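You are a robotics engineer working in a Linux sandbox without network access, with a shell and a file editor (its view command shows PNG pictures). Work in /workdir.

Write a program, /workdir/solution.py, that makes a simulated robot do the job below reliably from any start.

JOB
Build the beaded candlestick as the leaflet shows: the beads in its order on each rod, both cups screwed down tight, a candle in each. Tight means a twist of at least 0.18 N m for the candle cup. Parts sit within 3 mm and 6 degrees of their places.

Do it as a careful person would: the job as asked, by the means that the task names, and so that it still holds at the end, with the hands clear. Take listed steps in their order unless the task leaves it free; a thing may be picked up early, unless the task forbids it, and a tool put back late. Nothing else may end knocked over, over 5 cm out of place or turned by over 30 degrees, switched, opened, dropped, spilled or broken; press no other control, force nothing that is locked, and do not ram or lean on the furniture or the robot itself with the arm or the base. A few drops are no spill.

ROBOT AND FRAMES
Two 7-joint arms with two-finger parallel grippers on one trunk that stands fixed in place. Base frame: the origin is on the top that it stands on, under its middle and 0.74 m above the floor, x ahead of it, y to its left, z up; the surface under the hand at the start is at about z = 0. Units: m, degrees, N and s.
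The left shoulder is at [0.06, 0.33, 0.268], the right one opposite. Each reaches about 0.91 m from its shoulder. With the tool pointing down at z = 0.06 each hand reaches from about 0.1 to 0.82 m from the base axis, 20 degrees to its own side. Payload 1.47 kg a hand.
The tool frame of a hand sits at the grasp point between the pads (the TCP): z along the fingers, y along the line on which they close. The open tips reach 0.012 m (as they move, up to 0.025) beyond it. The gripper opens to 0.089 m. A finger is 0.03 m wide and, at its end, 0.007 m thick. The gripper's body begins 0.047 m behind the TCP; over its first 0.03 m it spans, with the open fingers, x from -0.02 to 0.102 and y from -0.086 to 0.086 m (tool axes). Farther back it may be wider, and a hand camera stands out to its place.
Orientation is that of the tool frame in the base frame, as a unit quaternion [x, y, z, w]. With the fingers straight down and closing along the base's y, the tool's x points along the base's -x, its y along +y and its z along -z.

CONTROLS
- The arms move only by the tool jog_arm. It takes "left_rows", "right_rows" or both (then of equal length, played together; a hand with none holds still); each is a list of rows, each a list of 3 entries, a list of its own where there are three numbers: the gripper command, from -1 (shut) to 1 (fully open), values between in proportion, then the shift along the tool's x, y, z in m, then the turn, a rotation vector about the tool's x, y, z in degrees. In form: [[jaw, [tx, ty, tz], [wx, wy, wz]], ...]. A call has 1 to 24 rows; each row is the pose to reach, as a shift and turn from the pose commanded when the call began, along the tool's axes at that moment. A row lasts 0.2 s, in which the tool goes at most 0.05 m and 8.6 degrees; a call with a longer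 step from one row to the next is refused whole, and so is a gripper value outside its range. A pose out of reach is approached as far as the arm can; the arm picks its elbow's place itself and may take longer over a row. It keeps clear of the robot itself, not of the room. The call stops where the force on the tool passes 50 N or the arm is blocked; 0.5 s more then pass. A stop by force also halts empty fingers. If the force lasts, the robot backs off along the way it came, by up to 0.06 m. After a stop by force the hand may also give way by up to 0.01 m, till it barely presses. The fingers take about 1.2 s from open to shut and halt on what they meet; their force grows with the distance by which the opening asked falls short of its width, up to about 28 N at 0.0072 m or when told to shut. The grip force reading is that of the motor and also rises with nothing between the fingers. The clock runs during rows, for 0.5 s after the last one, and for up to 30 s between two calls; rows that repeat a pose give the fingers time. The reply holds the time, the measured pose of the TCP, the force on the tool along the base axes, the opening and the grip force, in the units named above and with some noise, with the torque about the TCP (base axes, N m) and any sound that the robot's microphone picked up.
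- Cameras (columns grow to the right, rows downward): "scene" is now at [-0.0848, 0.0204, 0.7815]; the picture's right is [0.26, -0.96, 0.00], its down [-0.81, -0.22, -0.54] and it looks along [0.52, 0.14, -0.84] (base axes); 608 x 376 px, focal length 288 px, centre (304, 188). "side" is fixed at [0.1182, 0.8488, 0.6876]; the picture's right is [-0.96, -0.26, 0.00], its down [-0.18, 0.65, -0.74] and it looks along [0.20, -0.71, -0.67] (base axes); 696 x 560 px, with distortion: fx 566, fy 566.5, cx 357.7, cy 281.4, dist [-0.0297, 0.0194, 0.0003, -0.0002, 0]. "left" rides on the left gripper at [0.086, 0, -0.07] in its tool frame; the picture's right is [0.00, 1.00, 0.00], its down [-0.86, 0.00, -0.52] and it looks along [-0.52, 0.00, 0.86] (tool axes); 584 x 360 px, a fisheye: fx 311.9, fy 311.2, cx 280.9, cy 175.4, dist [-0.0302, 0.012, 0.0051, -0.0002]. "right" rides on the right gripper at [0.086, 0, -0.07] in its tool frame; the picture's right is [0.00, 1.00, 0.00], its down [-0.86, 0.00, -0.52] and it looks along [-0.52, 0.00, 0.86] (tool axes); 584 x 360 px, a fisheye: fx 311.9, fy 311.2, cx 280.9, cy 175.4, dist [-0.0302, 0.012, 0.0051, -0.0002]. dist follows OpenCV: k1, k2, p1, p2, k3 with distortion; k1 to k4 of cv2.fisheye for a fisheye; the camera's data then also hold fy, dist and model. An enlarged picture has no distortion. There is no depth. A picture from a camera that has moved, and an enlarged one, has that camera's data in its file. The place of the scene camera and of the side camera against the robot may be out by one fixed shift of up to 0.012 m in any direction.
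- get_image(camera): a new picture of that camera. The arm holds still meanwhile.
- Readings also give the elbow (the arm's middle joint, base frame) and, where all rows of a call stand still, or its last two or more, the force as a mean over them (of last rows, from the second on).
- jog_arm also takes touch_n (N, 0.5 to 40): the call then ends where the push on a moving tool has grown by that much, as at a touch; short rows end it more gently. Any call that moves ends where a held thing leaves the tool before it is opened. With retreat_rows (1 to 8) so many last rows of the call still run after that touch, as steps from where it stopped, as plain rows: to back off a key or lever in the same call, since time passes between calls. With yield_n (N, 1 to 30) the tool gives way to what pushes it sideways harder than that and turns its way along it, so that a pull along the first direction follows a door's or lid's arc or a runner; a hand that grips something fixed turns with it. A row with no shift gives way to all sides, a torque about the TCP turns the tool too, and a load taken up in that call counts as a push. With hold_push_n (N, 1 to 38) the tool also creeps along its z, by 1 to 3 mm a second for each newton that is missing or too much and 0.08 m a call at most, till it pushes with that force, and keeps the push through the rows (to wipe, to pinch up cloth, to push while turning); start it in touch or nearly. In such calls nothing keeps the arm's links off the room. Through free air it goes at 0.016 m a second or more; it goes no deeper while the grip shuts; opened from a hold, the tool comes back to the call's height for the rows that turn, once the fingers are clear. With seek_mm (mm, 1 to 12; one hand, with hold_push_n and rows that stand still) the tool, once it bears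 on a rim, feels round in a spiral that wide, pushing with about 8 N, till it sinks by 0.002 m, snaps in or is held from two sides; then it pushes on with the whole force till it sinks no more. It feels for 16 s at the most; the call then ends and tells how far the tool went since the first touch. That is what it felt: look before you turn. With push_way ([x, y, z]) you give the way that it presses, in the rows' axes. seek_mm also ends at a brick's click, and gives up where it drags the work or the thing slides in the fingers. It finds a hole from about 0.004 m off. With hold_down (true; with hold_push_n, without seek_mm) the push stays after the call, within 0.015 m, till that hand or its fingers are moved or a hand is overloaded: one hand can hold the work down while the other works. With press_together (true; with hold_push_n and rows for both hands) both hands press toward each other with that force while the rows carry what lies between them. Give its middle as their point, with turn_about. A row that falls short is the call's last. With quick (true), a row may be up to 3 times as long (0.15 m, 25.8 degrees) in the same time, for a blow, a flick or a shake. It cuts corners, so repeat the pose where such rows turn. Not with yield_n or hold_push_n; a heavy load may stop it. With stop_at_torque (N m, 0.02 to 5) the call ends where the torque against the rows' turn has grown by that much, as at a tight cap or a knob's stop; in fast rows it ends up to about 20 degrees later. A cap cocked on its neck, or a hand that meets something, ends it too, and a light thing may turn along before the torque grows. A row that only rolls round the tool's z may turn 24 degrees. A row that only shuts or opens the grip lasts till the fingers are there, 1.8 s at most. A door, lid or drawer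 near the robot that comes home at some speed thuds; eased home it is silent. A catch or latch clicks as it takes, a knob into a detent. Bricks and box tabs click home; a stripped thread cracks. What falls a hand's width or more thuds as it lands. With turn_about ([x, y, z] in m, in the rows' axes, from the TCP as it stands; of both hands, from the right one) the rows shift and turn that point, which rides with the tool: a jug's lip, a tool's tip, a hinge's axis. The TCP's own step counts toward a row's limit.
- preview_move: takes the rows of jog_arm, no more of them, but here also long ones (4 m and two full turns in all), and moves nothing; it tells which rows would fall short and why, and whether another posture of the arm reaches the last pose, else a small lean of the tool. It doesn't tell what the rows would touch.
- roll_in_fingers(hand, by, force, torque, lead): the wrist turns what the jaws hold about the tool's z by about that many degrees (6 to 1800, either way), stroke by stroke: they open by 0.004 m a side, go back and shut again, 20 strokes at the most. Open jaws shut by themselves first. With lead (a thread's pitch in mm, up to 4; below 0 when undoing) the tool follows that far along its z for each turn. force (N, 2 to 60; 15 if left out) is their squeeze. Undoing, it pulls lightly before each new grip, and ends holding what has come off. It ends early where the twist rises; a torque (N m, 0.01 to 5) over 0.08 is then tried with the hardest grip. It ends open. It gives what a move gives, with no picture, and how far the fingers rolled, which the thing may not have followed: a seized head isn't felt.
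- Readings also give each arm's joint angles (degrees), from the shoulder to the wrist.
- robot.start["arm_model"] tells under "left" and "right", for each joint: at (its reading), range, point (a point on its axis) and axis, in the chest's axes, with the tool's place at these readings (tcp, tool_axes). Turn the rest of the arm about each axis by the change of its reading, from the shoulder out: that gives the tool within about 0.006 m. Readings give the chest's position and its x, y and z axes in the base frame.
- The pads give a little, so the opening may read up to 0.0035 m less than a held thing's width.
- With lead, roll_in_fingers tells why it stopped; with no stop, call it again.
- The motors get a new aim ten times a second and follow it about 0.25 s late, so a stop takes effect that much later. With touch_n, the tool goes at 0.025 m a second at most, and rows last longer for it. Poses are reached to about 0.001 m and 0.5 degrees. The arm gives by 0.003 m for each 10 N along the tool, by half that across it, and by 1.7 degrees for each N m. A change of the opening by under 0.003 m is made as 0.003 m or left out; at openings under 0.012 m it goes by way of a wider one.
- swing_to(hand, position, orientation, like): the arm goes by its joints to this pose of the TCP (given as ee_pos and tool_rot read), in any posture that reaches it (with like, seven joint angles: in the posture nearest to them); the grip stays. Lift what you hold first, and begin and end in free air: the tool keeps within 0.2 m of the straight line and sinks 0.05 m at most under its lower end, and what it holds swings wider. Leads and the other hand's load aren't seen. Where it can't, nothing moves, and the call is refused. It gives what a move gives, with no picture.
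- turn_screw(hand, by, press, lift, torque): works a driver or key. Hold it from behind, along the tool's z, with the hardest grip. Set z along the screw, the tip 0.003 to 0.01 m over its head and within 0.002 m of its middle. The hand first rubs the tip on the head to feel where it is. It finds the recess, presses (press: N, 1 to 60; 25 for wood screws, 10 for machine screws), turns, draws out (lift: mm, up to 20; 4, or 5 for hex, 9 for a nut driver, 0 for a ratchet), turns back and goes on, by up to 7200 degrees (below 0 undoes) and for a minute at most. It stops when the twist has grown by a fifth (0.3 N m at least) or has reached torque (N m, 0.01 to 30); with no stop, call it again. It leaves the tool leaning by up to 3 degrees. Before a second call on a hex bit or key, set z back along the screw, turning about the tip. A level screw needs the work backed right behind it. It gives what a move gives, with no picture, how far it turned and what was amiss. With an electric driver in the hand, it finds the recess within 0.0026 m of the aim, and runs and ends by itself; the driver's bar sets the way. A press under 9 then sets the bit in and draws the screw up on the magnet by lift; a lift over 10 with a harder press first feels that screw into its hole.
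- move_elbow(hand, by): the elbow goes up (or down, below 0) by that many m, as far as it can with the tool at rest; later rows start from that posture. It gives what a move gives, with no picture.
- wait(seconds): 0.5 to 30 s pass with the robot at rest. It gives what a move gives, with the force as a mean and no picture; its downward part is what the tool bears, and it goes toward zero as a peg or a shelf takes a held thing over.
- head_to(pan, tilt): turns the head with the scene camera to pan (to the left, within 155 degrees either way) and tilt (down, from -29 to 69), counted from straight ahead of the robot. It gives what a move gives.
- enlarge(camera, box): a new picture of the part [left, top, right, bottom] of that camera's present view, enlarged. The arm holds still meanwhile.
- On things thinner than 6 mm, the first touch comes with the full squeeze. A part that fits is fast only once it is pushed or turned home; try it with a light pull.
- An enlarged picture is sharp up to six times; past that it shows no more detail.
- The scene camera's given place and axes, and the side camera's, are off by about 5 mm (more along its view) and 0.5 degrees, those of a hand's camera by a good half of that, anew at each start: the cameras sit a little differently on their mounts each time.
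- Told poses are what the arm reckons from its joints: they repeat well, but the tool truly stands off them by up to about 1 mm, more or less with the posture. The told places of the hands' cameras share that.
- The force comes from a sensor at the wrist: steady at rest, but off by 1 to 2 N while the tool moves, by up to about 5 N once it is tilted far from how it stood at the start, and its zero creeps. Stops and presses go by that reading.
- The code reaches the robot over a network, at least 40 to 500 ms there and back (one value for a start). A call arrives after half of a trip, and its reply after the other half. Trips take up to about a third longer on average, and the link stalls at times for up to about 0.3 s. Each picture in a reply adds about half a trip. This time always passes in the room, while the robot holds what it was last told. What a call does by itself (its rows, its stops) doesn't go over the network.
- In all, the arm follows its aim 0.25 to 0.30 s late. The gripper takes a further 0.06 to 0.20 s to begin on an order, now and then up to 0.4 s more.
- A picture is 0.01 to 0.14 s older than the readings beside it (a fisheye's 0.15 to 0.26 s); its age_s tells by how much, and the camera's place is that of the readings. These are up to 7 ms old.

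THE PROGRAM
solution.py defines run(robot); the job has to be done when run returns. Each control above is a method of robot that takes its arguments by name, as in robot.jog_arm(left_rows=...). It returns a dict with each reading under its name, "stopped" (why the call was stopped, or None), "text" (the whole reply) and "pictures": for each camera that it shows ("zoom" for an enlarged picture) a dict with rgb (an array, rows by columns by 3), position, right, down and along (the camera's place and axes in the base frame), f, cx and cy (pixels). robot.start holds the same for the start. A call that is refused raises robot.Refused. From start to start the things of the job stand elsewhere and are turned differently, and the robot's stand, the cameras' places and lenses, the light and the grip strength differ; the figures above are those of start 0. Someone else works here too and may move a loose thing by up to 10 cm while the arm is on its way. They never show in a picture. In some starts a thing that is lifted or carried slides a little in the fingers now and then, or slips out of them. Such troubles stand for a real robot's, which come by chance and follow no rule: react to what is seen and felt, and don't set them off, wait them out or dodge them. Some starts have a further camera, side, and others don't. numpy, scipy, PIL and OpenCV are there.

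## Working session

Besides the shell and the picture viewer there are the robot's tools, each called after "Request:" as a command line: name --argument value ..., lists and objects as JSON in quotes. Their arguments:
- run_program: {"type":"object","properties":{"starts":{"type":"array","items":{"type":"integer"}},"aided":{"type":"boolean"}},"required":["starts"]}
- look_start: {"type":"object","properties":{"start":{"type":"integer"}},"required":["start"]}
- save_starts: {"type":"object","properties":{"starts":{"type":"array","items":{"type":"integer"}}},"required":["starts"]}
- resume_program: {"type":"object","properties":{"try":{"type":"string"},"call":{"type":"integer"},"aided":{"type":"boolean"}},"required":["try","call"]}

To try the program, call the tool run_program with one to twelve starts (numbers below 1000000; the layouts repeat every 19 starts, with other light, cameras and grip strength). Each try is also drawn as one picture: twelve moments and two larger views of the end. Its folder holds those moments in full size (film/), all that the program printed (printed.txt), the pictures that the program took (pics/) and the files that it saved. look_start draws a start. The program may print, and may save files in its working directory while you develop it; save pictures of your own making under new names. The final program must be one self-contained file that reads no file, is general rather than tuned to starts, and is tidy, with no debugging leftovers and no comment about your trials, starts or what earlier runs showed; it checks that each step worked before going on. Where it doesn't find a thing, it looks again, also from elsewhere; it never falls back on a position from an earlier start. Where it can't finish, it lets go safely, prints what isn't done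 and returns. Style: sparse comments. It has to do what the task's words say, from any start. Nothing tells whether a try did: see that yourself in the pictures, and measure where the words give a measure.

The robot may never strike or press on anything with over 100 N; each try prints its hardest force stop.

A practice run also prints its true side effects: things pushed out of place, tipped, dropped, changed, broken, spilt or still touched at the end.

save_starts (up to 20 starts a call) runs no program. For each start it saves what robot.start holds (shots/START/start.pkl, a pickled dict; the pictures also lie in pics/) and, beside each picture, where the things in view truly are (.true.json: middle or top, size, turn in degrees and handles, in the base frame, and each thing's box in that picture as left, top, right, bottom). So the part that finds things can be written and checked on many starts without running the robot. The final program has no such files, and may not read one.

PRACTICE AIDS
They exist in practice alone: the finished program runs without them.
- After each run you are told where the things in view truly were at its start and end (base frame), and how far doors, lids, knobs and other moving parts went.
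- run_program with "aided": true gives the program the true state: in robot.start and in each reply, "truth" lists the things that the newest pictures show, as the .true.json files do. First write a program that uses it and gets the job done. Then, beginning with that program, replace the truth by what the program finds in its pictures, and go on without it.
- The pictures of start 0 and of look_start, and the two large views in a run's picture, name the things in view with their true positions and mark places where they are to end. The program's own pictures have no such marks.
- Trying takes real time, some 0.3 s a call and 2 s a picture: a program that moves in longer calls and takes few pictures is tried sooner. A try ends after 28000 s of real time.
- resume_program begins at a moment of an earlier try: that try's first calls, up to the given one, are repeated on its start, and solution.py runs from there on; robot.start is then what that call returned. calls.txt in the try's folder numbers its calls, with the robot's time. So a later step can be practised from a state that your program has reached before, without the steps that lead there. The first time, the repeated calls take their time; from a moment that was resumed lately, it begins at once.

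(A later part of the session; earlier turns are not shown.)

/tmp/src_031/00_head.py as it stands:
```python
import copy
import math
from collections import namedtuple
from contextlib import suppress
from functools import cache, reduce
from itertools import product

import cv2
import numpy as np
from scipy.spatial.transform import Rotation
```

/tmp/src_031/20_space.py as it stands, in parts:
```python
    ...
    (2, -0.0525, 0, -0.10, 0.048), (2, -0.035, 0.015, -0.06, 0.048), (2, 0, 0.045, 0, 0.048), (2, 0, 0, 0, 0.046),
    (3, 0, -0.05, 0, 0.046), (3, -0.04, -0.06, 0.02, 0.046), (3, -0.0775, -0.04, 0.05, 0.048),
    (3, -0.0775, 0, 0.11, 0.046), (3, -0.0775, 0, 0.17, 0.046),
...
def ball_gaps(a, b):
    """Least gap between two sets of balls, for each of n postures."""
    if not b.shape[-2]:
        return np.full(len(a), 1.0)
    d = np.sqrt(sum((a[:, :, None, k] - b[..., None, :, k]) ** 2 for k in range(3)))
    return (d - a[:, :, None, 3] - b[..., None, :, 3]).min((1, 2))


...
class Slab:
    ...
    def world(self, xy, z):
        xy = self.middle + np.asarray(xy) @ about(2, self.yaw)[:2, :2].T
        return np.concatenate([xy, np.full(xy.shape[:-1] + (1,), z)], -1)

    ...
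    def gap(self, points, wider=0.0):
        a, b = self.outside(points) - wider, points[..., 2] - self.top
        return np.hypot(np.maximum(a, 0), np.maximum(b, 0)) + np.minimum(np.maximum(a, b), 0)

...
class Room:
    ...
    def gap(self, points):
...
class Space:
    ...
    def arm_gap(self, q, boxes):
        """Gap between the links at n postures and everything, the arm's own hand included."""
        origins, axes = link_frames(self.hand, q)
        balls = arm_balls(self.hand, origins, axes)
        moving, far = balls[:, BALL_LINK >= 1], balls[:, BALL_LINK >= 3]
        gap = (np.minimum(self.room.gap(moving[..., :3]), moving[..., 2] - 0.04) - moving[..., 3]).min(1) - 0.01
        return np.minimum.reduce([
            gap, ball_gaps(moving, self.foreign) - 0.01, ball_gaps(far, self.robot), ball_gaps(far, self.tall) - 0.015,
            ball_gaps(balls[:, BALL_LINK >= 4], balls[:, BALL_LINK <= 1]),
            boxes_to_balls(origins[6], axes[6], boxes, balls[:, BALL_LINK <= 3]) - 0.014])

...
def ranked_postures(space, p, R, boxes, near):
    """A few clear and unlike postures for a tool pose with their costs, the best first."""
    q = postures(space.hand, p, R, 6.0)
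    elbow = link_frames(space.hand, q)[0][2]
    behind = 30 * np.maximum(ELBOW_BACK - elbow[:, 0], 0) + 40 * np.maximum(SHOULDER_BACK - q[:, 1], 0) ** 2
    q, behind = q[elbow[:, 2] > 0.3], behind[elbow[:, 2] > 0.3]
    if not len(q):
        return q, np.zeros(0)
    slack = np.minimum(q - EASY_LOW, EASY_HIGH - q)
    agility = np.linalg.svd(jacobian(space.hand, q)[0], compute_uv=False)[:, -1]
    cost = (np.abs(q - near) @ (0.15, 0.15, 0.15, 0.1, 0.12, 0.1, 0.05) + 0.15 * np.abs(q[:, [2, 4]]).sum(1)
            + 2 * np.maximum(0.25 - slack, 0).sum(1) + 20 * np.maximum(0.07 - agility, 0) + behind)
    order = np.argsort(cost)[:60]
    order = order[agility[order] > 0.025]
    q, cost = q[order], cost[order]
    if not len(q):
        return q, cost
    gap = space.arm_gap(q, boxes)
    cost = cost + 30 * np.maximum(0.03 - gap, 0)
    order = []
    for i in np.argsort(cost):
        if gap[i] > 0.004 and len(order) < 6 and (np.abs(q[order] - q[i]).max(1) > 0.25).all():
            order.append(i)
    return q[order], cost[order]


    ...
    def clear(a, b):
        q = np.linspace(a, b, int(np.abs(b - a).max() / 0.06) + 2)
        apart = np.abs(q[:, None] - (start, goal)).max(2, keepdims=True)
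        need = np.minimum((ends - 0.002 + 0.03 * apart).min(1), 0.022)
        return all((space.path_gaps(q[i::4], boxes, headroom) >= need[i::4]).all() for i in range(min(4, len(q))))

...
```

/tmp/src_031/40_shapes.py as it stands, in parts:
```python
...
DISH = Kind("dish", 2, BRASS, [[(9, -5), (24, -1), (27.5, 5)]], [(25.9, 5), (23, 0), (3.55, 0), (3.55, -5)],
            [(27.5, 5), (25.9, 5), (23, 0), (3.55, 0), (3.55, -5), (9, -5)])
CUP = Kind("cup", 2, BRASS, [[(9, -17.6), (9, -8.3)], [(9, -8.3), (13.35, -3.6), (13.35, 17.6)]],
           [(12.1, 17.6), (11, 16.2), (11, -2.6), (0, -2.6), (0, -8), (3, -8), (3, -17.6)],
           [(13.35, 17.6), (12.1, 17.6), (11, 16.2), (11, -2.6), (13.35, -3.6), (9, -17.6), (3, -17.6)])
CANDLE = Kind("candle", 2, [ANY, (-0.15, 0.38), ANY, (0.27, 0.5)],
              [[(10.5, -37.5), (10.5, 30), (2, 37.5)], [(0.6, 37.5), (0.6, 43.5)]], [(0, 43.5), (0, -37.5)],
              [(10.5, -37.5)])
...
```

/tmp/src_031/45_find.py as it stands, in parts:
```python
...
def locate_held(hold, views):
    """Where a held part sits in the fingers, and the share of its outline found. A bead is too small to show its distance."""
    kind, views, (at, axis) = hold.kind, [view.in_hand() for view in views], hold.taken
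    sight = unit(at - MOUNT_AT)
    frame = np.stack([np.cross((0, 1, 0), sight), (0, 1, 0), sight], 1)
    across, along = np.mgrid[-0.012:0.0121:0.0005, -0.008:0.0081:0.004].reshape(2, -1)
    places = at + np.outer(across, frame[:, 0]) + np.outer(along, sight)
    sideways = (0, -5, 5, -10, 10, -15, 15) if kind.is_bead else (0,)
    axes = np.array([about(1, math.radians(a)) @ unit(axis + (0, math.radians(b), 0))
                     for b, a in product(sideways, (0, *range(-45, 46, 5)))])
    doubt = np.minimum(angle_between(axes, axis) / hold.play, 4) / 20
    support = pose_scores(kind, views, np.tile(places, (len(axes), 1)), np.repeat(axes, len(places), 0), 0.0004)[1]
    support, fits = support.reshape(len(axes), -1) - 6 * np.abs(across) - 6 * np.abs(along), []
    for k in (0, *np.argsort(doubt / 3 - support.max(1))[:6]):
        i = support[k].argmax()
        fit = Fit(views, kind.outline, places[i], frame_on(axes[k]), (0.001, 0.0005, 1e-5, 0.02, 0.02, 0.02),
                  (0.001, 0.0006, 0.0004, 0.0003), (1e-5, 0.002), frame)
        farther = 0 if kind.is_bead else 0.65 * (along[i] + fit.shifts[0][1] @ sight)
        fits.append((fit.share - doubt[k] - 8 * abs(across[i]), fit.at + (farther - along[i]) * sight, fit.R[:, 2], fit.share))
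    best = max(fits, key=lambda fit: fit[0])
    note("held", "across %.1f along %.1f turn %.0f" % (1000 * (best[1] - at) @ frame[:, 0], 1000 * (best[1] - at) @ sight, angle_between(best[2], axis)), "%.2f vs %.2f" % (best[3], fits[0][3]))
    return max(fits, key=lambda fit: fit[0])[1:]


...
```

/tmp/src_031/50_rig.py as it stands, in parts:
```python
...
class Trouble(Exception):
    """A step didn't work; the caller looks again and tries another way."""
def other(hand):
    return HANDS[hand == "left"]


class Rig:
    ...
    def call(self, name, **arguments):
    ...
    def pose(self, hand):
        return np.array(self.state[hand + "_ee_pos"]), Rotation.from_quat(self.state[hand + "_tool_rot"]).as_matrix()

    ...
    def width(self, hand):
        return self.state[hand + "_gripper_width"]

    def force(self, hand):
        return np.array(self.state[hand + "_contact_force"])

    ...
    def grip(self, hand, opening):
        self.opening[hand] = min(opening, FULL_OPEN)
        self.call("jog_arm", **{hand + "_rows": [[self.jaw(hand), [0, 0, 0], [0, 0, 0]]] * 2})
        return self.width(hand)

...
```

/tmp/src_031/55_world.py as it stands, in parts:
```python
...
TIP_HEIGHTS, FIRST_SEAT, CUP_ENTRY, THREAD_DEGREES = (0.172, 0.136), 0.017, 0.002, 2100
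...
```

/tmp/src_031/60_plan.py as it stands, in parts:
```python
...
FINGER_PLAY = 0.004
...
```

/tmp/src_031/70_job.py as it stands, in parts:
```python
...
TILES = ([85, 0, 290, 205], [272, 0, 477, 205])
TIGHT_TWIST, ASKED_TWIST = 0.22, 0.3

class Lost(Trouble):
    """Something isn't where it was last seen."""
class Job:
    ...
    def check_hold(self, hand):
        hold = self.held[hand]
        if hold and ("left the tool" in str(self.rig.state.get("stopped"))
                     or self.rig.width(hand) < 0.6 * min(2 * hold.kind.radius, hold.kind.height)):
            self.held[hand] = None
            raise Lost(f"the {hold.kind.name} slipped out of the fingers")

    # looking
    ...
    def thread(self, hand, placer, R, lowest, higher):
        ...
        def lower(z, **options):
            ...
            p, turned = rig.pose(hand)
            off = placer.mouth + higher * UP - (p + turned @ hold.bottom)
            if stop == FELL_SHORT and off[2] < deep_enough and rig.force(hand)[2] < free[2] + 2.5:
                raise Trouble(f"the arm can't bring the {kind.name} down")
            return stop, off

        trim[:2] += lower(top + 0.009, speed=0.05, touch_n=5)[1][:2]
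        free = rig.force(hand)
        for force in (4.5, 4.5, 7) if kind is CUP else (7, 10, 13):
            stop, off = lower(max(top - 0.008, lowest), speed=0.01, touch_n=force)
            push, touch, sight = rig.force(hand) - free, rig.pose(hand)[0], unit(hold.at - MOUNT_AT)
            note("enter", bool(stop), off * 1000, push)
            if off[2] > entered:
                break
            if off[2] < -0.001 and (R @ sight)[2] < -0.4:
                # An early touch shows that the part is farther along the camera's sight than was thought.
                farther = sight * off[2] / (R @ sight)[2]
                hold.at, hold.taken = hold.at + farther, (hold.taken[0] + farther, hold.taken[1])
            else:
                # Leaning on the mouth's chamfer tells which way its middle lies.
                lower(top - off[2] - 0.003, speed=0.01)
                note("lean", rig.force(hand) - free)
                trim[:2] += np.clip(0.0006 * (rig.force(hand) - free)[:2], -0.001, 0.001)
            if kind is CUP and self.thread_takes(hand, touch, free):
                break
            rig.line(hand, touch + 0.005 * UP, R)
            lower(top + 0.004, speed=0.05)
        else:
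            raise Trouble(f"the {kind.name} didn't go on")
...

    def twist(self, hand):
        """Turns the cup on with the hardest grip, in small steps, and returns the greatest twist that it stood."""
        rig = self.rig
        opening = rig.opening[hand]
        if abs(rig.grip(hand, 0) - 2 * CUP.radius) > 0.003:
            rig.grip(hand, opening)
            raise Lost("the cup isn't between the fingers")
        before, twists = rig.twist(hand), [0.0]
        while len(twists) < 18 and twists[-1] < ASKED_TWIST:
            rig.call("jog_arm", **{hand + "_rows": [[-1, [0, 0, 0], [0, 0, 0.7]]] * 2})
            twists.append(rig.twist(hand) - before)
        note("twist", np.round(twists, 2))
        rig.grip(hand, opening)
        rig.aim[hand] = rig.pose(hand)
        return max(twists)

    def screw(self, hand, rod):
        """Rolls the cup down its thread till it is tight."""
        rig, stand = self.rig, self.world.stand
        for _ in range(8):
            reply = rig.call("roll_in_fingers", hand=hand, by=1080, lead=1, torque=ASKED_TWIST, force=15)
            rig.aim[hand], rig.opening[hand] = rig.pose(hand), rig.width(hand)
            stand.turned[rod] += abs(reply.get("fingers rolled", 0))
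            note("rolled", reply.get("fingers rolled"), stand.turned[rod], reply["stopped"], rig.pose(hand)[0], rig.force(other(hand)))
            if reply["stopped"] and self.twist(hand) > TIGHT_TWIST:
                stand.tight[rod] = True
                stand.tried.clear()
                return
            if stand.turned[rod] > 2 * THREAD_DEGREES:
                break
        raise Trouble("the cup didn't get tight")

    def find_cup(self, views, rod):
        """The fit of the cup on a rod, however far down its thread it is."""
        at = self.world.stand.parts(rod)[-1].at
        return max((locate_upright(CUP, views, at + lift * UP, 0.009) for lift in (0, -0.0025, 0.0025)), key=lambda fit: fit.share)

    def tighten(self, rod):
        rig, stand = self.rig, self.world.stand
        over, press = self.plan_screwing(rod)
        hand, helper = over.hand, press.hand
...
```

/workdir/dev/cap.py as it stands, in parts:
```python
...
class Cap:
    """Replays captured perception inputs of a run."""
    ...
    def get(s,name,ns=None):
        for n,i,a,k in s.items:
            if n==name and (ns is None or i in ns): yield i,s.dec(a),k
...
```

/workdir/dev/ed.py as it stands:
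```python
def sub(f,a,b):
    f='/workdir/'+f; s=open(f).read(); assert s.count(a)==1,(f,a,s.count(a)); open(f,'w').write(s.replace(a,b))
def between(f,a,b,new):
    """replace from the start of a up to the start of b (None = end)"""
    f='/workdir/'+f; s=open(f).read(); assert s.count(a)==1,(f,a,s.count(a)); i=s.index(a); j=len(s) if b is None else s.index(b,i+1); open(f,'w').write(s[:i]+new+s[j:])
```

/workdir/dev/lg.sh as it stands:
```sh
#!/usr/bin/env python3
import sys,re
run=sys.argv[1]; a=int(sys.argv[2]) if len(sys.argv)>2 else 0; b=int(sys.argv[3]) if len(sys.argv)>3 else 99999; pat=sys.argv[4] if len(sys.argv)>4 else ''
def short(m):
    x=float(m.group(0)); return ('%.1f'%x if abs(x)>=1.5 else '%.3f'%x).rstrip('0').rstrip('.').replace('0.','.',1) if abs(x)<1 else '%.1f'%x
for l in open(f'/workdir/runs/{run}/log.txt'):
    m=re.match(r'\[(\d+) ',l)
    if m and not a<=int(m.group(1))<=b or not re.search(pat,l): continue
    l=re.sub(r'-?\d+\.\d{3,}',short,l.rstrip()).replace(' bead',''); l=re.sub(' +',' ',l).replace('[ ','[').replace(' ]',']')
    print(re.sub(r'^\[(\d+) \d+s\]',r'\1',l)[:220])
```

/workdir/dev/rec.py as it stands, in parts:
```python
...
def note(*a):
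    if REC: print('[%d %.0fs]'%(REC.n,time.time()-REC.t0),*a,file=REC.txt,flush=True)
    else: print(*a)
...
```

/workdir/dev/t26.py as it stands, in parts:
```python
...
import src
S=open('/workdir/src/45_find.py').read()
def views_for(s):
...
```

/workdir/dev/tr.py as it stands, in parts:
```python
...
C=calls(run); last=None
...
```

```bash
cd /workdir && for r in runs/026_* runs/028_* runs/030_* runs/031_*; do dev/lg.sh $(basename $r) 0 9999 "" | awk -v R=$(basename $r) '/ grasp /{d=($3=="dish")} d&&(/ enter /||/ lean /){printf "%s %s ;", R, $0} d&&/ confirm /{print ""; d=0}' ; done 2>&1 | cut -c1-260 | head -80; dev/lg.sh 031_start28 425 460 ""
```

```text
026_start15 488 enter False [-.063 .275 8.3] [0.2 -0.1 0.3] ;
026_start15 672 enter False [-.001 -.111 7.7] [0.2 0. 0.2] ;
026_start16 427 enter False [.283 .111 7.9] [-0.5 -0.1 0.1] ;
026_start16 580 enter False [.035 .143 8.0] [0.2 0.1 0.] ;
026_start17 533 enter False [.333 .148 8.1] [-2.2 0.6 0.8] ;
026_start17 700 enter False [-.031 .123 7.8] [0.2 -0.1 -0.1] ;
026_start18 494 enter False [-.043 -.024 8.0] [0.3 0.1 0.3] ;
026_start18 662 enter False [-.014 .096 8.2] [-0.2 0.2 0.] ;
026_start4 510 enter False [-.238 .468 8.3] [-0.1 0.3 -0.1] ;
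026_start4 614 enter False [-.155 -.358 7.58] [0.3 -0.2 0.3] ;
026_start5 520 enter False [.237 .234 8.0] [0.1 0.2 0.2] ;
028_start24 437 enter False [-.671 .255 8.1] [-0.1 -0.7 0.] ;
028_start25 421 enter False [.649 .407 7.7] [0.2 -0.2 0.4] ;
028_start25 526 enter False [.039 -.251 7.7] [0.1 -0.3 0.5] ;
028_start26 460 enter False [-.096 -.283 8.09] [0. -0.1 0.] ;
028_start26 602 enter False [.07 -.125 8.6] [0.2 0. 0.3] ;
028_start27 390 enter False [.297 -.08 8.4] [-0.1 -0.2 -0.4] ;
028_start27 549 enter False [-.119 -.161 7.9] [0.5 -0.2 -0.2] ;
028_start29 460 enter False [.653 .056 8.0] [-0.1 0. 0.] ;
028_start29 574 enter False [.16 -.139 8.7] [0.2 -0.1 -0.1] ;
028_start30 883 enter False [-.115 .203 8.3] [-0.2 0.1 -0.3] ;
028_start30 992 enter False [.2 -.096 7.7] [-0.2 0. 0.1] ;
028_start31 429 enter False [.016 -.257 7.8] [0. 0. -0.3] ;
028_start31 544 enter False [-.018 .327 8.0] [-0.2 0.2 0.1] ;
028_start33 484 enter False [.169 .112 7.8] [0. 0. -0.1] ;
030_start19 427 enter False [.06 -.061 8.1] [-0.1 -0.1 0.] ;
030_start19 533 enter False [.161 .253 8.1] [0.1 0. 0.] ;
030_start20 435 enter False [.397 -.162 8.3] [0.2 -0.3 -0.1] ;
030_start20 623 enter False [.072 -.273 8.1] [-0.2 0.5 0.5] ;
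030_start22 440 enter False [-.164 .431 7.6] [0.4 0.1 0.1] ;
030_start22 563 enter False [-.206 -.187 7.9] [-0.3 -0.6 0.1] ;
030_start23 483 enter False [.022 .049 7.9] [0.2 0. -0.1] ;
030_start23 644 enter True [-.11 -.06 2.2] [0.3 0.9 -0.6] ;030_start23 645 lean [1.8 3.4 1.] ;030_start23 648 enter False [-.01 .14 7.3] [-0.2 0.6 -0.3] ;
030_start24 433 enter False [.171 .236 8.2] [0.2 0.2 0.] ;
030_start24 720 enter False [.018 -.027 7.6] [0. 0.4 0.] ;
030_start32 553 enter False [.073 .297 7.8] [0.5 -0.2 -0.1] ;
030_start32 748 enter False [-.058 -.22 8.2] [-0.1 -0.3 -0.5] ;
030_start33 491 enter False [-.342 .168 8.1] [0. 0.5 -0.1] ;
030_start33 593 enter False [-.82 .213 8.4] [-0.1 0.1 0.2] ;
030_start35 490 enter False [.23 -.018 8.0] [0.4 -0.1 -0.1] ;
030_start35 609 enter False [-.202 .056 7.6] [-0.3 -0.1 0.2] ;
031_start28 455 enter True [.053 .028 1.1] [0. 0.1 -0.2] ;031_start28 516 enter False [-.072 .123 7.9] [-0.1 -0.2 0.1] ;
031_start34 491 enter False [-.144 -.425 8.1] [-0.8 -2.2 0.6] ;
031_start34 595 enter False [.049 .27 7.4] [-0.1 0.5 -0.4] ;
031_start36 424 enter False [.079 -.256 8.2] [0.2 -0.2 0.4] ;
031_start36 691 enter False [-.176 -.186 7.7] [0. -0.2 -0.2] ;
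031_start37 440 enter False [.073 -.448 8.1] [-0.1 0.2 0.1] ;
031_start37 720 enter False [-.139 -.279 7.8] [-0.2 0. 0.1] ;
031_start40 421 enter False [.163 .342 7.6] [0.1 0.2 -0.1] ;
031_start40 540 enter False [-.182 .112 8.0] [0. -0.3 0.] ;
031_start43 442 enter False [-.425 -.119 7.7] [0.1 0. 0.4] ;
031_start48 450 enter False [.347 .367 7.9] [-0.1 -0.5 0.] ;
031_start48 557 enter False [.302 -.017 8.2] [-0.3 -0.4 -0.1] ;
031_start51 497 enter False [.183 -.641 7.7] [0.1 -0.2 -0.4] ;
031_start51 608 enter False [-.058 -.532 8.2] [-0.3 0.2 -0.1] ;
031_start54 423 enter False [-.575 .131 8.1] [0. 0.4 0.2] ;
031_start54 544 enter False [-.032 .103 7.61] [0.2 0.2 -0.2] ;
427 seen dish [.238 .468 .014] [0. 0. 1.] d [.574 -.633 -.317] edges 0.79 colour 0.95
429 down [-.226 -.259 .059] [0. -0.4 -0.3] hold [-.009 0. .019] [.174 0. -.985]
430 grip .055 [0. -0.5 0.1]
435 held across 1.5 along 0.4 turn 1 0.18 vs 0.18
435 aim hold [-8.3 .153 20.4] [.189 -.012 -.982] 0.18 mouth [.26 0.06 .136] [.208 .15 .213] 0.68
437 held across 0.4 along -0.2 turn 1 0.19 vs 0.19
437 aim hold [-8.6 -.168 19.1] [.171 -.009 -.985] 0.19 mouth [.26 .06 .136] [.181 .075 -.05] 0.66
439 held across 1.7 along 0.5 turn 1 0.24 vs 0.24
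439 aim hold [-8.3 -.007 20.6] [.178 -.007 -.984] 0.24 mouth [.26 .06 .135] [.28 -.053 -.726] 0.69
441 held across 1.4 along 0.0 turn 1 0.19 vs 0.19
441 aim hold [-8.1 .275 20.1] [.184 -.021 -.983] 0.19 mouth [.26 .06 .135] [.303 .111 -.569] 0.75
443 held across 0.1 along 0.4 turn 1 0.25 vs 0.25
443 aim hold [-9.3 .009 19.4] [.163 -.005 -.987] 0.25 mouth [.26 .06 .135] [.333 .041 -.612] 0.77
443 TROUBLE the dish doesn't show well in the fingers
446 held across 1.4 along 0.4 turn 1 0.22 vs 0.22
446 aim hold [-8.4 .193 20.4] [.19 -.018 -.982] 0.22 mouth [.26 .06 .136] [-.017 .279 .412] 0.63
448 held across 1.1 along -0.0 turn 1 0.20 vs 0.20
448 aim hold [-8.3 .061 19.9] [.185 .005 -.983] 0.20 mouth [.26 .06 .136] [-.005 .089 -.106] 0.73
450 held across 1.4 along 0.2 turn 1 0.24 vs 0.24
450 aim hold [-8.2 .262 20.2] [.188 -.021 -.982] 0.24 mouth [.26 .06 .136] [.016 .122 -.22] 0.73
452 held across 1.3 along -0.1 turn 0 0.25 vs 0.25
452 aim hold [-8.1 .229 19.9] [.174 -.006 -.985] 0.25 mouth [.26 .06 .136] [.045 0.24 -.058] 0.74
455 enter True [.053 .028 1.1] [0. 0.1 -0.2]
456 stopped jog_arm stopped in row 3 (left hand): the held thing left the tool; the commanded pose is now the measu
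456 TEXT heard: thud
456 TEXT stopped in row 3 (left hand): the held thing left the tool; the commanded pose is now the measured one
456 TROUBLE the dish slipped out of the fingers
458 stopped swing_to stopped (left hand): the held thing left the tool; the commanded pose is now the measured one
458 TEXT stopped (left hand): the held thing left the tool; the commanded pose is now the measured one
```

```bash
cd /workdir && python3 - <<'E'
import sys; sys.path.insert(0,'dev')
from ed import *
sub('src/45_find.py','sideways = (0, -5, 5, -10, 10, -15, 15) if kind.is_bead else (0,)','sideways = (0,) if kind in (CUP, CANDLE) else (0, -4, 4, -8, 8, -12, 12, -16, 16)')
E
cat > dev/t70.py <<'E'
from cap import *
import time
for run in sys.argv[1:]:
    c=Cap(run)
    for i,a,k in c.get('locate_held'):
        if a[0].kind is DISH:
            t=time.time(); at,ax,sh=locate_held(*a)
            tr=next((r.get('truth') for n,kk,r in c.C[i::-1] if r.get('truth')),None)
            print(run,i,at*1000,ax,'%.2f'%sh,'%.1fs'%(time.time()-t))
E
cd dev && export OMP_NUM_THREADS=1 OPENBLAS_NUM_THREADS=1 && python3 t70.py 031_start28 031_start34 031_start36 030_start19 030_start35 2>&1 | grep -v '^held'; cat tr.py
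```

```text
031_start28 435 [-8.3582  0.8321 19.4217] [ 0.1654 -0.1575 -0.9736] 0.64 1.3s
031_start28 437 [-8.4572  0.7927 19.4355] [ 0.1701 -0.1546 -0.9732] 0.62 0.5s
031_start28 439 [-8.3515  0.7892 19.4094] [ 0.163  -0.1583 -0.9738] 0.69 0.6s
031_start28 441 [-8.3682  0.8132 19.4468] [ 0.1641 -0.1575 -0.9738] 0.64 0.6s
031_start28 443 [-8.3655  0.82   19.4776] [ 0.1658 -0.1584 -0.9734] 0.70 0.6s
031_start28 446 [-8.3778  0.8418 19.4084] [ 0.1647 -0.1589 -0.9735] 0.66 0.6s
031_start28 448 [-8.3964  0.8395 19.4387] [ 0.1658 -0.1588 -0.9733] 0.69 0.7s
031_start28 450 [-8.4016  0.7809 19.4366] [ 0.1664 -0.1582 -0.9733] 0.72 0.6s
031_start28 452 [-8.423  0.79  19.462] [ 0.1669 -0.1562 -0.9735] 0.71 0.6s
031_start28 511 [-8.4979  0.0204 19.2778] [ 0.1722  0.0004 -0.9851] 0.58 0.6s
031_start28 513 [-8.532   0.0657 19.3849] [ 0.1774  0.0026 -0.9841] 0.56 0.6s
031_start34 486 [ 0.3114 -0.0372 17.6934] [ 0.1816 -0.0047 -0.9834] 0.61 0.6s
031_start34 488 [ 0.2967 -0.0318 17.6914] [ 0.1855 -0.0042 -0.9826] 0.64 0.6s
031_start34 590 [-7.6105 -0.0027 20.2848] [ 0.1715 -0.0005 -0.9852] 0.58 0.6s
031_start34 592 [-7.7542 -0.0475 20.4811] [ 0.1728  0.0032 -0.9849] 0.52 0.6s
031_start36 419 [-0.3514 -0.0331 18.1141] [ 0.183  -0.0004 -0.9831] 0.66 0.6s
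031_start36 421 [-0.2842 -0.074  18.0561] [ 0.1795  0.0001 -0.9838] 0.64 0.6s
031_start36 686 [-8.5391 -0.0195 18.8345] [ 0.175  -0.0039 -0.9846] 0.53 0.5s
031_start36 688 [-8.4296  0.0086 18.7555] [ 0.1713  0.0019 -0.9852] 0.58 0.6s
030_start19 422 [-2.6253  0.0163 16.3461] [ 0.6343  0.0078 -0.7731] 0.55 0.6s
030_start19 424 [-2.6337  0.0773 16.3295] [ 0.6338  0.0152 -0.7734] 0.63 0.5s
030_start19 528 [-8.4805 -0.0455 19.8634] [ 0.1725  0.0025 -0.985 ] 0.48 0.6s
030_start19 530 [-8.5381  0.0836 19.9651] [ 0.1727 -0.0011 -0.985 ] 0.48 0.6s
030_start35 485 [-8.9731  0.0505 18.974 ] [ 0.1743 -0.0042 -0.9847] 0.61 0.7s
030_start35 487 [-9.1209 -0.0045 19.0775] [ 0.1766 -0.0046 -0.9843] 0.60 0.6s
030_start35 600 [ 8.9442  0.0024 19.7628] [-0.1719  0.0034 -0.9851] 0.40 0.6s
030_start35 604 [ 9.0299  0.1109 19.5411] [-0.1723 -0.0038 -0.985 ] 0.51 0.6s
"""tr.py run from to hand name: truth of the named thing nearest the hand, per call"""
import sys; sys.path.insert(0,'/workdir/dev')
from src import *
run,a,b,hand,name=sys.argv[1],int(sys.argv[2]),int(sys.argv[3]),sys.argv[4],sys.argv[5]
C=calls(run); last=None
for i in range(a,b+1):
    n,k,r=C[i]
    if hand+'_ee_pos' not in r: continue
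    p=np.array(r[hand+'_ee_pos']); R=Rotation.from_quat(r[hand+'_tool_rot']).as_matrix()
    T=[t for t in r.get('truth',[]) if name in t['name']]; B=[t for t in r.get('truth',[]) if 'base' in t['name']]
    s='%d %s p %s F %s w %.1f'%(i,n[:5],np.round(p*1000,1),r[hand+'_contact_force'],1000*r[hand+'_gripper_width'])
    if T:
        t=min(T,key=lambda t:np.linalg.norm(t['centre']-p)); s+=' | %s tilt %s loc %s'%(t['centre'],t['tilt'],np.round((t['centre']-p)@R*1000))
    if B: s+=' | B %s %s %s'%(B[0]['centre'][:2],B[0]['yaw'],B[0]['tilt'])
    if r.get('stopped'): s+=' STOP'
    print(' '.join(s.split()).replace(' 0.',' .').replace('[0.','[.').replace('-0.','-.').replace('[ ','['))
```

```bash
cd /workdir && python3 - <<'E'
import sys; sys.path.insert(0,'dev')
from ed import *
sub('src/00_head.py','import math\n','import math\nimport re\n')
sub('src/70_job.py','''            self.held[hand] = None
            raise Lost(f"the {hold.kind.name} slipped out of the fingers")''','''            self.held[hand] = None
            self.rig.grip(hand, 2 * (hold.kind.radius + FINGER_PLAY))
            raise Lost(f"the {hold.kind.name} slipped out of the fingers")''')
sub('src/70_job.py','for force in (4.5, 4.5, 7) if kind is CUP else (7, 10, 13):','for force in {CUP: (4.5, 4.5, 7), DISH: (4.5, 4.5)}.get(kind, (7, 10, 13)):')
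sub('src/70_job.py','lower(top - off[2] - 0.003, speed=0.01)','lower(top - off[2] - (0.002 if kind is DISH else 0.003), speed=0.01)')
between('src/70_job.py','    def twist(self, hand):','    def find_cup','''    def twist(self, hand):
        """Turns the cup on with the hardest grip, in small steps, and returns the greatest twist that it stood."""
        rig = self.rig
        opening, idle, twists = rig.opening[hand], rig.twist(hand), [0.0]
        if abs(rig.grip(hand, 0) - 2 * CUP.radius) > 0.003:
            rig.grip(hand, opening)
            raise Lost("the cup isn't between the fingers")
        while len(twists) < 10 and twists[-1] < ASKED_TWIST:
            rig.call("jog_arm", **{hand + "_rows": [[-1, [0, 0, 0], [0, 0, 0.7]]] * 2})
            twists.append(rig.twist(hand) - idle)
        note("twist", np.round(twists, 2))
        rig.grip(hand, opening)
        rig.aim[hand] = rig.pose(hand)
        return max(twists)

    def roll(self, hand, rod, by):
        """Rolls the cup in the fingers; returns the twist that ended this early, or 0."""
        rig = self.rig
        reply = rig.call("roll_in_fingers", hand=hand, by=by, lead=1, torque=ASKED_TWIST, force=15)
        rig.aim[hand], rig.opening[hand] = rig.pose(hand), rig.width(hand)
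        self.world.stand.turned[rod] += abs(reply.get("fingers rolled", 0))
        note("rolled", by, reply.get("fingers rolled"), self.world.stand.turned[rod], reply["stopped"], rig.pose(hand)[0], rig.force(other(hand)))
        why = reply["stopped"] or ""
        told = re.search(r"([\\d.]+) N m", why)
        if why and not told and "torque asked" not in why:
            raise Trouble(f"the roll was stopped: {why}")
        return float(told[1]) if told else ASKED_TWIST * bool(why)

    def screw(self, hand, rod):
        """Rolls the cup down its thread till it is tight."""
        stand, rolled = self.world.stand, 0.0
        for _ in range(10):
            to_go = THREAD_DEGREES - stand.turned[rod]
            if rolled and to_go > 400:
                raise Trouble("the cup was stopped short of its seat")
            felt = self.twist(hand) if rolled or to_go < 0 else 0.0
            if max(rolled, felt) > TIGHT_TWIST and felt > 0.05:
                stand.tight[rod] = True
                stand.tried.clear()
                return
            # A roll that begins against resistance doesn't stop by itself, so the seat has to come well within one.
            free_run = min(to_go - 400, 900) if to_go > 600 else max(to_go, 0) + 300
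            rolled = self.roll(hand, rod, 20 if felt > 0.07 else free_run)
        raise Trouble("the cup didn't get tight")

''')
sub('src/70_job.py','TIGHT_TWIST, ASKED_TWIST = 0.22, 0.3','TIGHT_TWIST, ASKED_TWIST = 0.21, 0.3')
sub('src/20_space.py','(3, 0, -0.05, 0, 0.046)','(3, 0, -0.05, 0, 0.054)')
E
cat dev/t68.py dev/t9.py dev/t45.py dev/t50.py dev/wj.py
```

```text
from wj import *
run=sys.argv[1]; a,b=int(sys.argv[2]),int(sys.argv[3]); h=sys.argv[4]; C=calls(run)
j=job_at(run,b); print('wall',j.world.room.side_wall,j.world.room.back_wall,j.world.room.leaflet)
for i in range(a,b):
    n,k,r=C[i]
    if 'left_ee_pos' not in r: continue
    q=np.radians(r[h+'_joint angles']); o,ax=link_frames(h,q); B=arm_balls(h,o,ax)[0]; g=j.world.room.gap(B[:,:3])-B[:,3]
    print(i,n[:5],np.round(r[h+'_ee_pos'],3),np.degrees(q).round(),'elb',o[2][0].round(3),'gap %.0f ball %d'%(1000*g.min(),g.argmin()),r[h+'_contact_force'],np.round(k.get('like',0)),r['stopped'] or '')
from wj import *
def job_for(s):
    if s>=10: return job_at(f'025_start{s}',999)
    f=Fake(); f.start=calls(f'015_start{s}')[0][2]; j=Job(f); j.world=load_world(s)
    def swing(hand,q): j.rig.state={**j.rig.state,hand+'_joint angles':np.degrees(q)}
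    j.swing=swing
    for h in('right','left'): j.park(h)
    return j
if __name__=='__main__':
  for s in map(int,sys.argv[1:]):
    j=job_for(s); st=j.world.stand; line=''; T0=time.time()
    miss=[(t['name'],t['centre']) for t in truth(s) if NAME.get(t['name'].split()[0]) and not any(np.linalg.norm(p.at-t['centre'])<0.008 and p.kind is NAME[t['name'].split()[0]] for p in j.world.parts)]
    line+='n%d miss %s weak %s'%(len(j.world.parts),miss,[(p.kind.name,p.at.round(2),round(p.score,2)) for p in j.world.parts if 0<p.score<0.38])
    steps=[r for i in range(10) for r in(0,1) if i<len(LEAFLET_ORDER[r])]+[1,0]
    for rod in steps:
        kind=(LEAFLET_ORDER[rod]+(CANDLE,))[len(st.stacks[rod])]; t0=time.time()
        parts=[p for p in j.world.parts if p.kind is kind]
        b=j.choose(parts,rod); part=parts[0]
        if not b or b[0].cost>3:
            r=j.choose(parts,None); line+=' | %s direct %s rough %s %s'%(kind.name[:4],b and '%.1f'%b[0].cost,r and '%.1f'%r[0].cost,[(p.at.round(3),p.axis.round(1)) for p in parts] if not(r or b) else '')
            if not b and not r: line+=' WAY %s'%[p.kind.name for p in j.in_the_way(parts)]
            b=b or r
        if b:
            g,d=b; part=g.part
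            if g.style.play<FINGER_PLAY: line+=' | %s tight'%kind.name[:4]
            if g.style.placer:
                pl=Placer(st,rod,j.spaces(),j.near()); o=pl.plan(d.hand,g.hold); fall=(o.low+o.R@g.hold.bottom)[2]-pl.seat
                if fall>0.075: line+=' | %s fall %.0f'%(kind.name[:4],1000*fall)
        j.world.parts.remove(part); st.stacks[rod].append(kind)
        if kind is CUP:
            try: ov,pr=j.plan_screwing(rod); line+=' [%s %.1f %.1f]'%(ov.hand[0],ov.cost,pr.cost)
            except Trouble as e: line+=' [FAIL]'
            st.tight[rod]=True
    print(s,'%.0fs'%(time.time()-T0),line,flush=True)
from wj import *
import os
# first right-arm park: route elbows
runs=[f'025_start{s}' if s>=10 else f'015_start{s}' for s in range(19)]+[r for r in sorted(os.listdir('/workdir/runs')) if r[:3] in('028','029','030') and os.path.isdir('/workdir/runs/'+r)]
for run in runs:
    s=int(run.split('start')[1])
    f=Fake(); f.start=calls(run)[0][2]; j=Job(f)
    if run[:3]!='015': room=job_at(run,999).world.room
    else: room=load_world(s).room
    room.side_wall+=0.012
    j.world=World(room); out=[]
    def swing(hand,q):
        sp=j.space(hand); r=joint_route(sp,j.world.headroom(),j.rig.joints(hand),q,j.boxes(hand),j.rig.rng)
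        if r is None: out.append('none'); raise Trouble()
        Q=np.vstack([np.linspace(a,b,20) for a,b in zip(r,r[1:])]); g=sp.path_gaps(Q,j.boxes(hand),j.world.headroom())
        out.append((len(r),(1000*g[0]).round()[:3].tolist(),(1000*g.min(0)).round()[:3].tolist(),'q2 %.0f'%np.degrees(Q[:,1].min())))
        j.rig.state={**j.rig.state,hand+'_joint angles':np.degrees(q)}
    j.swing=swing
    t0=time.time()
    for h in('right','left'):
        try: j.park(h)
        except Trouble as e: out.append('FAIL')
    print(s,'%.1fs wall %.3f'%(time.time()-t0,room.side_wall),out)
from t9 import *
for s in map(int,sys.argv[1:]):
    j=job_for(s); st=j.world.stand
    for rod in(1,0):
        st.stacks[1][:]=LEAFLET_ORDER[1]; st.stacks[0][:]=LEAFLET_ORDER[0][:8] if rod else LEAFLET_ORDER[0]; st.tight[1]=not rod
        j.world.parts=[p for p in j.world.parts if p.kind in(CANDLE,CUP,DISH)]
        t0=time.time()
        try:
            ov,pr=j.plan_screwing(rod); print(s,rod,st.tips[rod].round(2),'%.1fs'%(time.time()-t0),ov.hand,'%.1f %.1f'%(ov.cost,pr.cost),np.degrees(ov.q).round(),np.degrees(pr.q).round(),pr.R[:,2].round(1))
        except Trouble as e: print(s,rod,st.tips[rod].round(2),'FAIL')
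from cap import *
class Fake: Refused=Exception
def job_at(run,call):
    """A Job with the world of the last survey at or before a call (parked arms)."""
    c=Cap(run); f=Fake(); f.start=c.C[0][2]; j=Job(f)
    n,i,a,k=[it for it in c.items if it[0]=='world' and it[1]<=call][-1]; room,boards,tips,parts=c.dec(a)
    rd=[it for it in c.items if it[0]=='read' and it[1]==i][-1][2]
    w=j.world=World(room); w.boards,w.parts=boards,parts; w.stand.tips=tips; w.stand.stacks=tuple(c.dec(rd[3])); w.stand.tight=rd[4]
    def swing(hand,q): j.rig.state={**j.rig.state,hand+'_joint angles':np.degrees(q)}
    j.swing=swing
    for h in('right','left'): j.park(h)
    return j
def set_state(j,run,call):
    C=calls(run); j.rig.state=next(c[2] for c in C[call::-1] if 'left_ee_pos' in c[2]); j.rig.aim={h:j.rig.pose(h) for h in HANDS}
def terms(self,q,boxes):
    origins, axes = link_frames(self.hand, q); balls = arm_balls(self.hand, origins, axes)
    moving, far = balls[:, BALL_LINK >= 1], balls[:, BALL_LINK >= 3]
    d=dict(room=(self.room.gap(moving[..., :3])-moving[...,3]).min(1)-.01,table=(moving[..., 2]-0.04-moving[..., 3]).min(1)-0.01,foreign=ball_gaps(moving, self.foreign) - 0.01,robot=ball_gaps(far, self.robot),tall=ball_gaps(far, self.tall) - 0.015,
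      fold=ball_gaps(balls[:, BALL_LINK >= 4], balls[:, BALL_LINK <= 1]),hand=boxes_to_balls(origins[6], axes[6], boxes, balls[:, BALL_LINK <= 3]) - 0.01)
    return {k:round(1000*float(v[0])) for k,v in d.items() if v[0]<0.03}
class Free:
    def __init__(s,h): s.hand=h
    def arm_gap(s,q,b): return np.ones(len(q))
```

```bash
cd /workdir && dev/lg.sh 031_start51 0 9999 "TROUBLE|TEXT" | head; cd dev; export OMP_NUM_THREADS=1 OPENBLAS_NUM_THREADS=1; n=$(./lg.sh 031_start51 0 9999 "leant" | head -1 | cut -d' ' -f1); python3 t68.py 031_start51 $((n-14)) $((n+6)) right | cut -c1-200
```

```text
189 TROUBLE the disc lies otherwise than it seemed
336 TROUBLE the round lies otherwise than it seemed
345 TROUBLE the round lies otherwise than it seemed
617 TEXT the right forearm leant on something, up to 50 N
617 TROUBLE the right hand was stopped: stopped in row 2 (right hand): the arm was blocked (forearm on something outside); the commanded pose is now the measured one
674 TROUBLE a cup was moved to get at it
wall -0.4750000000000001 0.6540000000000001 [0.427 0.138 0.   ]
604 jog_a [0.134 0.184 0.217] [ 66.  17.  22.  97. -12.  76. 149.] elb [ 0.098 -0.2    0.533] gap 93 ball 1 [0.3, 0.4, -0.1] 0 
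606 jog_a [0.192 0.2   0.218] [ 63.  22.  19.  90. -14.  77. 144.] elb [ 0.115 -0.182  0.521] gap 93 ball 1 [0.1, 0.2, 0.1] 0 
607 jog_a [0.192 0.2   0.207] [ 63.  23.  19.  91. -15.  76. 145.] elb [ 0.116 -0.18   0.519] gap 93 ball 1 [0.4, 0.2, 0.2] 0 
608 jog_a [0.192 0.201 0.19 ] [ 63.  24.  19.  93. -15.  74. 145.] elb [ 0.118 -0.177  0.517] gap 93 ball 1 [0.1, 0.4, 0.1] 0 
609 jog_a [0.192 0.2   0.186] [ 63.  24.  19.  93. -15.  73. 145.] elb [ 0.118 -0.177  0.517] gap 93 ball 1 [0.3, 0.3, 0.1] 0 
610 jog_a [0.192 0.2   0.186] [ 63.  24.  19.  93. -15.  73. 145.] elb [ 0.118 -0.177  0.517] gap 93 ball 1 [0.1, 0.5, 0.5] 0 
611 jog_a [0.191 0.201 0.219] [ 64.  22.  19.  90. -14.  78. 144.] elb [ 0.115 -0.182  0.52 ] gap 93 ball 1 [0.3, 0.3, 0.6] 0 
612 jog_a [0.191 0.201 0.219] [ 64.  22.  19.  90. -14.  78. 144.] elb [ 0.115 -0.182  0.52 ] gap 93 ball 1 [0.2, 0.3, 0.6] 0 
614 jog_a [0.191 0.201 0.219] [ 64.  22.  19.  90. -14.  78. 144.] elb [ 0.115 -0.182  0.52 ] gap 93 ball 1 [0.2, 0.3, 0.6] 0 
615 swing [ 0.262 -0.123  0.176] [ -2. -45.  30. 160.  48.  68. -93.] elb [-0.113 -0.296  0.508] gap 81 ball 10 [0.0, 0.3, 0.3] [ -5. -46.  32. 160.  49.  70. -95.] 
616 swing [ 0.283 -0.213  0.234] [  13.  -45.   11.  152.    9.   75. -168.] elb [-0.109 -0.358  0.512] gap 16 ball 10 [0.2, 0.4, 0.3] [  14.  -45.   11.  152.    8.   75. -168.] 
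617 jog_a [ 0.284 -0.215  0.205] [  16.  -44.    9.  156.    7.   69. -166.] elb [-0.1   -0.367  0.516] gap 8 ball 10 [0.1, 0.4, 0.2] 0 stopped in row 2 (right hand): the arm was blocked (forearm on s
618 jog_a [ 0.283 -0.215  0.217] [  18.  -44.    8.  154.    6.   71. -165.] elb [-0.1   -0.374  0.515] gap 1 ball 10 [0.0, 0.4, 0.4] 0 
619 swing [ 0.322 -0.328  0.298] [-18. -39.  24. 137.  -3.  87. -65.] elb [-0.075 -0.264  0.525] gap 57 ball 20 [0.2, 0.3, 0.6] [-20. -40.  26. 137.  -2.  87. -66.] 
620 swing [ 0.322 -0.328  0.297] [-18. -39.  24. 137.  -3.  87. -65.] elb [-0.075 -0.264  0.525] gap 58 ball 20 [0.1, 0.3, 0.6] [-45. -37. -18. 146. -18.  86.  66.] 
621 swing [ 0.322 -0.328  0.297] [-18. -39.  24. 137.  -3.  87. -65.] elb [-0.075 -0.264  0.525] gap 58 ball 20 [0.1, 0.3, 0.7] [-38. -43.  -4. 146. -16.  66.  54.] 
622 jog_a [ 0.322 -0.328  0.297] [-18. -39.  24. 137.  -3.  87. -65.] elb [-0.075 -0.264  0.525] gap 58 ball 20 [0.2, 0.3, 0.6] 0 
```

```bash
cd /workdir && python3 - <<'E'
import sys; sys.path.insert(0,'dev')
from ed import *
sub('src/20_space.py','''        gap = (np.minimum(self.room.gap(moving[..., :3]), moving[..., 2] - 0.04) - moving[..., 3]).min(1) - 0.01
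        return np.minimum.reduce([
            gap, ball_gaps''','''        # Near the ends of their ranges the last joint and the elbow make the robot shift the elbow by itself.
        drift = 0.09 * np.maximum(np.abs(q[:, 6]) - 2.6, 0) + 0.11 * np.maximum(q[:, 3] - 2.84, 0)
        walls = (self.room.gap(moving[..., :3]) - moving[..., 3]).min(1) - drift - 0.015
        return np.minimum.reduce([
            walls, (moving[..., 2] - moving[..., 3]).min(1) - 0.05,
            ball_gaps''')
sub('src/20_space.py','''            ball_gaps(moving, self.foreign) - 0.01, ball_gaps(far, self.robot), ball_gaps(far, self.tall) - 0.015,
''','''            ball_gaps(moving, self.foreign) - 0.01, ball_gaps(far, self.robot), ball_gaps(far, self.tall) - 0.015,
''')
sub('src/20_space.py','''            + 2 * np.maximum(0.25 - slack, 0).sum(1) + 20 * np.maximum(0.07 - agility, 0) + behind)''','''            + 2 * np.maximum(0.25 - slack, 0).sum(1) + np.maximum(np.abs(q[:, 6]) - 2.5, 0)
            + 20 * np.maximum(0.07 - agility, 0) + behind)''')
E
sed -n '/def arm_gap/,/^def jacobian/p' src/20_space.py
cd dev; export OMP_NUM_THREADS=1 OPENBLAS_NUM_THREADS=1; (python3 t9.py 0 1 2 3 4 5 6 7 8 9 > /tmp/a.txt 2>&1 &  python3 t9.py 10 11 12 13 14 15 16 17 18 > /tmp/b.txt 2>&1; wait); cat /tmp/a.txt /tmp/b.txt | cut -c1-330
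```

```text
    def arm_gap(self, q, boxes):
        """Gap between the links at n postures and everything, the arm's own hand included."""
        origins, axes = link_frames(self.hand, q)
        balls = arm_balls(self.hand, origins, axes)
        moving, far = balls[:, BALL_LINK >= 1], balls[:, BALL_LINK >= 3]
        # Near the ends of their ranges the last joint and the elbow make the robot shift the elbow by itself.
        drift = 0.09 * np.maximum(np.abs(q[:, 6]) - 2.6, 0) + 0.11 * np.maximum(q[:, 3] - 2.84, 0)
        walls = (self.room.gap(moving[..., :3]) - moving[..., 3]).min(1) - drift - 0.015
        return np.minimum.reduce([
            walls, (moving[..., 2] - moving[..., 3]).min(1) - 0.05,
            ball_gaps(moving, self.foreign) - 0.01, ball_gaps(far, self.robot), ball_gaps(far, self.tall) - 0.015,
            ball_gaps(balls[:, BALL_LINK >= 4], balls[:, BALL_LINK <= 1]),
            boxes_to_balls(origins[6], axes[6], boxes, balls[:, BALL_LINK <= 3]) - 0.014])

    def path_gaps(self, q, boxes, headroom):
        """For n postures, the gaps of the links to the room and to all else, of the hand, and of both to the headroom."""
        origins, axes = link_frames(self.hand, q)
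        balls = arm_balls(self.hand, origins, axes)
        return np.column_stack([
            (self.room.gap(balls[..., :3]) - balls[..., 3]).min(1) - 0.01,
            self.arm_gap(q, boxes) + 0.008, self.hand_gap(origins[6], axes[6], boxes),
            np.minimum(boxes_to_balls(origins[6], axes[6], boxes, headroom), ball_gaps(balls[:, BALL_LINK >= 3], headroom))])


def jacobian(hand, q):
0 16s n20 miss [] weak [] | spac fall 87 [l 0.5 0.7] | cup direct 3.5 rough 2.1  | cup tight [l 0.4 0.6]
1 15s n20 miss [] weak [] [l 3.9 0.6] | cup direct 4.6 rough 1.4  | cup tight [l 0.4 0.6]
2 17s n20 miss [] weak [] [r 0.6 1.0] [l 0.4 0.6]
3 16s n20 miss [('spacer bead', [0.224, -0.187, 0.006])] weak [] | spac fall 87 | spac direct None rough None [(array([0.067, 0.004, 0.01 ]), array([-0. ,  1. ,  0.2]))] WAY [] [l 0.3 0.6] [l 0.4 0.6]
4 16s n20 miss [] weak [] | spac fall 87 [l 0.4 0.6] [r 0.5 0.6] | cand direct None rough 0.9 
5 20s n20 miss [] weak [] | spac direct None rough 4.3  | spac direct None rough None [(array([0.141, 0.278, 0.01 ]), array([-0.7, -0.1,  0.7]))] WAY ['candle'] [l 0.4 0.9] | cup direct None rough 0.8  [r 0.6 0.6]
6 16s n20 miss [] weak [] | spac fall 87 [l 0.6 0.6] | cup direct 3.3 rough 0.6  [l 0.6 0.6]
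7 17s n20 miss [] weak [] | spac fall 87 [r 0.6 0.8] | cup direct 4.3 rough 1.8  | cup tight [r 0.6 0.6] | cand direct None rough 0.8 
8 14s n20 miss [] weak [] [l 0.4 0.6] [l 0.4 0.9]
9 15s n20 miss [] weak [] | spac fall 87 [l 0.4 0.5] [l 0.4 0.5]
10 21s n20 miss [] weak [] | spac fall 87 | disc direct None rough None [(array([0.143, 0.377, 0.011]), array([-0.7, -0. ,  0.7]))] WAY [] [r 0.5 0.6] | cup direct 3.6 rough 1.7  [l 0.4 0.6]
11 16s n20 miss [] weak [] [l 0.3 0.6] [l 0.4 0.6]
12 16s n20 miss [] weak [] [l 0.3 1.0] [l 0.4 0.8]
13 17s n20 miss [] weak [] [l 0.4 0.6] [r 0.7 1.1]
14 23s n20 miss [] weak [] | smal direct None rough 3.9  [l 4.6 0.7] [l 0.4 0.7]
15 18s n20 miss [] weak [] [r 0.6 0.6] [l 0.6 0.9] | cand direct None rough 1.5 
16 18s n20 miss [('spacer bead', [0.305, 0.0, 0.015])] weak [('spacer bead', array([0.25, 0.57, 0.01]), np.float64(0.35))] | spac direct 3.3 rough 2.7  [r 0.6 0.7] [l 2.6 1.3]
17 16s n20 miss [] weak [] | spac fall 87 | roun direct 4.1 rough 1.6  | roun tight | roun direct None rough 3.0  [r 0.7 0.7] | cup direct 4.5 rough 1.4  | cup tight [r 0.6 0.7]
18 19s n20 miss [] weak [] | cup direct None rough 0.5  [r 0.6 1.0] | cup direct None rough 1.3  [l 0.4 0.6]
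```

```bash
cd /workdir && for r in runs/030_* runs/031_*; do echo "$(basename $r): $(dev/lg.sh $(basename $r) 0 9999 "TROUBLE" | sed 's/TROUBLE //; s/lies otherwise than it seemed/LIES/; s/the //' | cut -c1-50 | head -14 | tr '\n' ';')"; done
```

```text
030_start19: 361 arm can't bring the spacer down;555 a cup was moved to get at it;
030_start20: 452 fingers missed the spacer;644 a cup was moved to get at it;
030_start21: 67 spacer LIES;80 fingers didn't get round the spacer;118 fingers missed the spacer;181 spacer can't be lowered as it is held;182 spacer can't go on as it is held;240 no clear line for hand;260 spacer can't be lowered as it is held;261 spacer can't go on as it is held;328 spacer can't be lowered as it is held;329 spacer can't go on as it is held;398 spacer can't be lowered as it is held;446 spacer can't be lowered as it is held;447 spacer can't go on as it is held;511 spacer can't be lowered as it is held;
030_start22: 234 small isn't where it was;
030_start23: 319 round isn't where it was;495 spacer isn't where it was;727 swing went astray: None;764 a candle was moved to get at it;812 candle LIES;
030_start24: 73 spacer LIES;146 swing went astray: stopped (right hand): the a;365 spacer LIES;458 a candle was moved to get at it;509 fingers didn't get round the spacer;517 a board was moved to get at a part;578 a spacer was moved to get at it;745 a cup was moved to get at it;
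030_start32: 226 barrel isn't where it was;354 round LIES;365 round LIES;376 round LIES;427 round LIES;459 round LIES;577 spacer can't be lowered as it is held;592 spacer can't be lowered as it is held;592 spacer can't go on as it is held;658 spacer can't be lowered as it is held;789 no clear line for hand;797 no clear line for hand;805 no clear line for hand;859 no clear line for hand;
030_start33: 300 round LIES;402 a small was moved to get at it;
030_start35: 102 fingers missed the spacer;427 swing went astray: stopped (right hand): the a;554 swing went astray: stopped (right hand): the a;639 cup can't be lowered as it is held;
031_start28: 65 spacer LIES;307 round LIES;443 dish doesn't show well in the fingers;456 dish slipped out of the fingers;628 dish LIES;629 no dish can be gripped;678 dish LIES;726 dish LIES;727 no dish can be gripped;775 dish LIES;814 no dish can be gripped;858 dish LIES;859 no dish can be gripped;898 no dish can be gripped;
031_start34: 312 fingers missed the round;669 candle LIES;
031_start36: 85 fingers didn't get round the spacer;479 a cup was moved to get at it;594 cup didn't get tight;603 cup isn't where it was;705 fingers didn't get round the cup;724 a cup was moved to get at it;
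031_start37: 488 a cup was moved to get at it;534 cup isn't where it was;585 no clear way for arm;650 no clear way for arm;745 a cup was moved to get at it;
031_start40: 62 spacer LIES;491 no clear way for arm;652 candle can't be lowered as it is held;
031_start43: 64 spacer LIES;97 spacer LIES;463 a candle was moved to get at it;506 a board was moved to get at a part;662 cup didn't get tight;689 cup didn't get tight;733 cup didn't get tight;819 cup didn't get tight;846 cup didn't get tight;870 cup didn't get tight;936 cup didn't get tight;960 cup didn't get tight;989 cup didn't get tight;1054 cup didn't get tight;
031_start48: 256 a board was moved to get at a part;
031_start51: 189 disc LIES;336 round LIES;345 round LIES;617 right hand was stopped: stopped in row 2 (righ;674 a cup was moved to get at it;
031_start54: 161 fingers didn't get round the disc;
```

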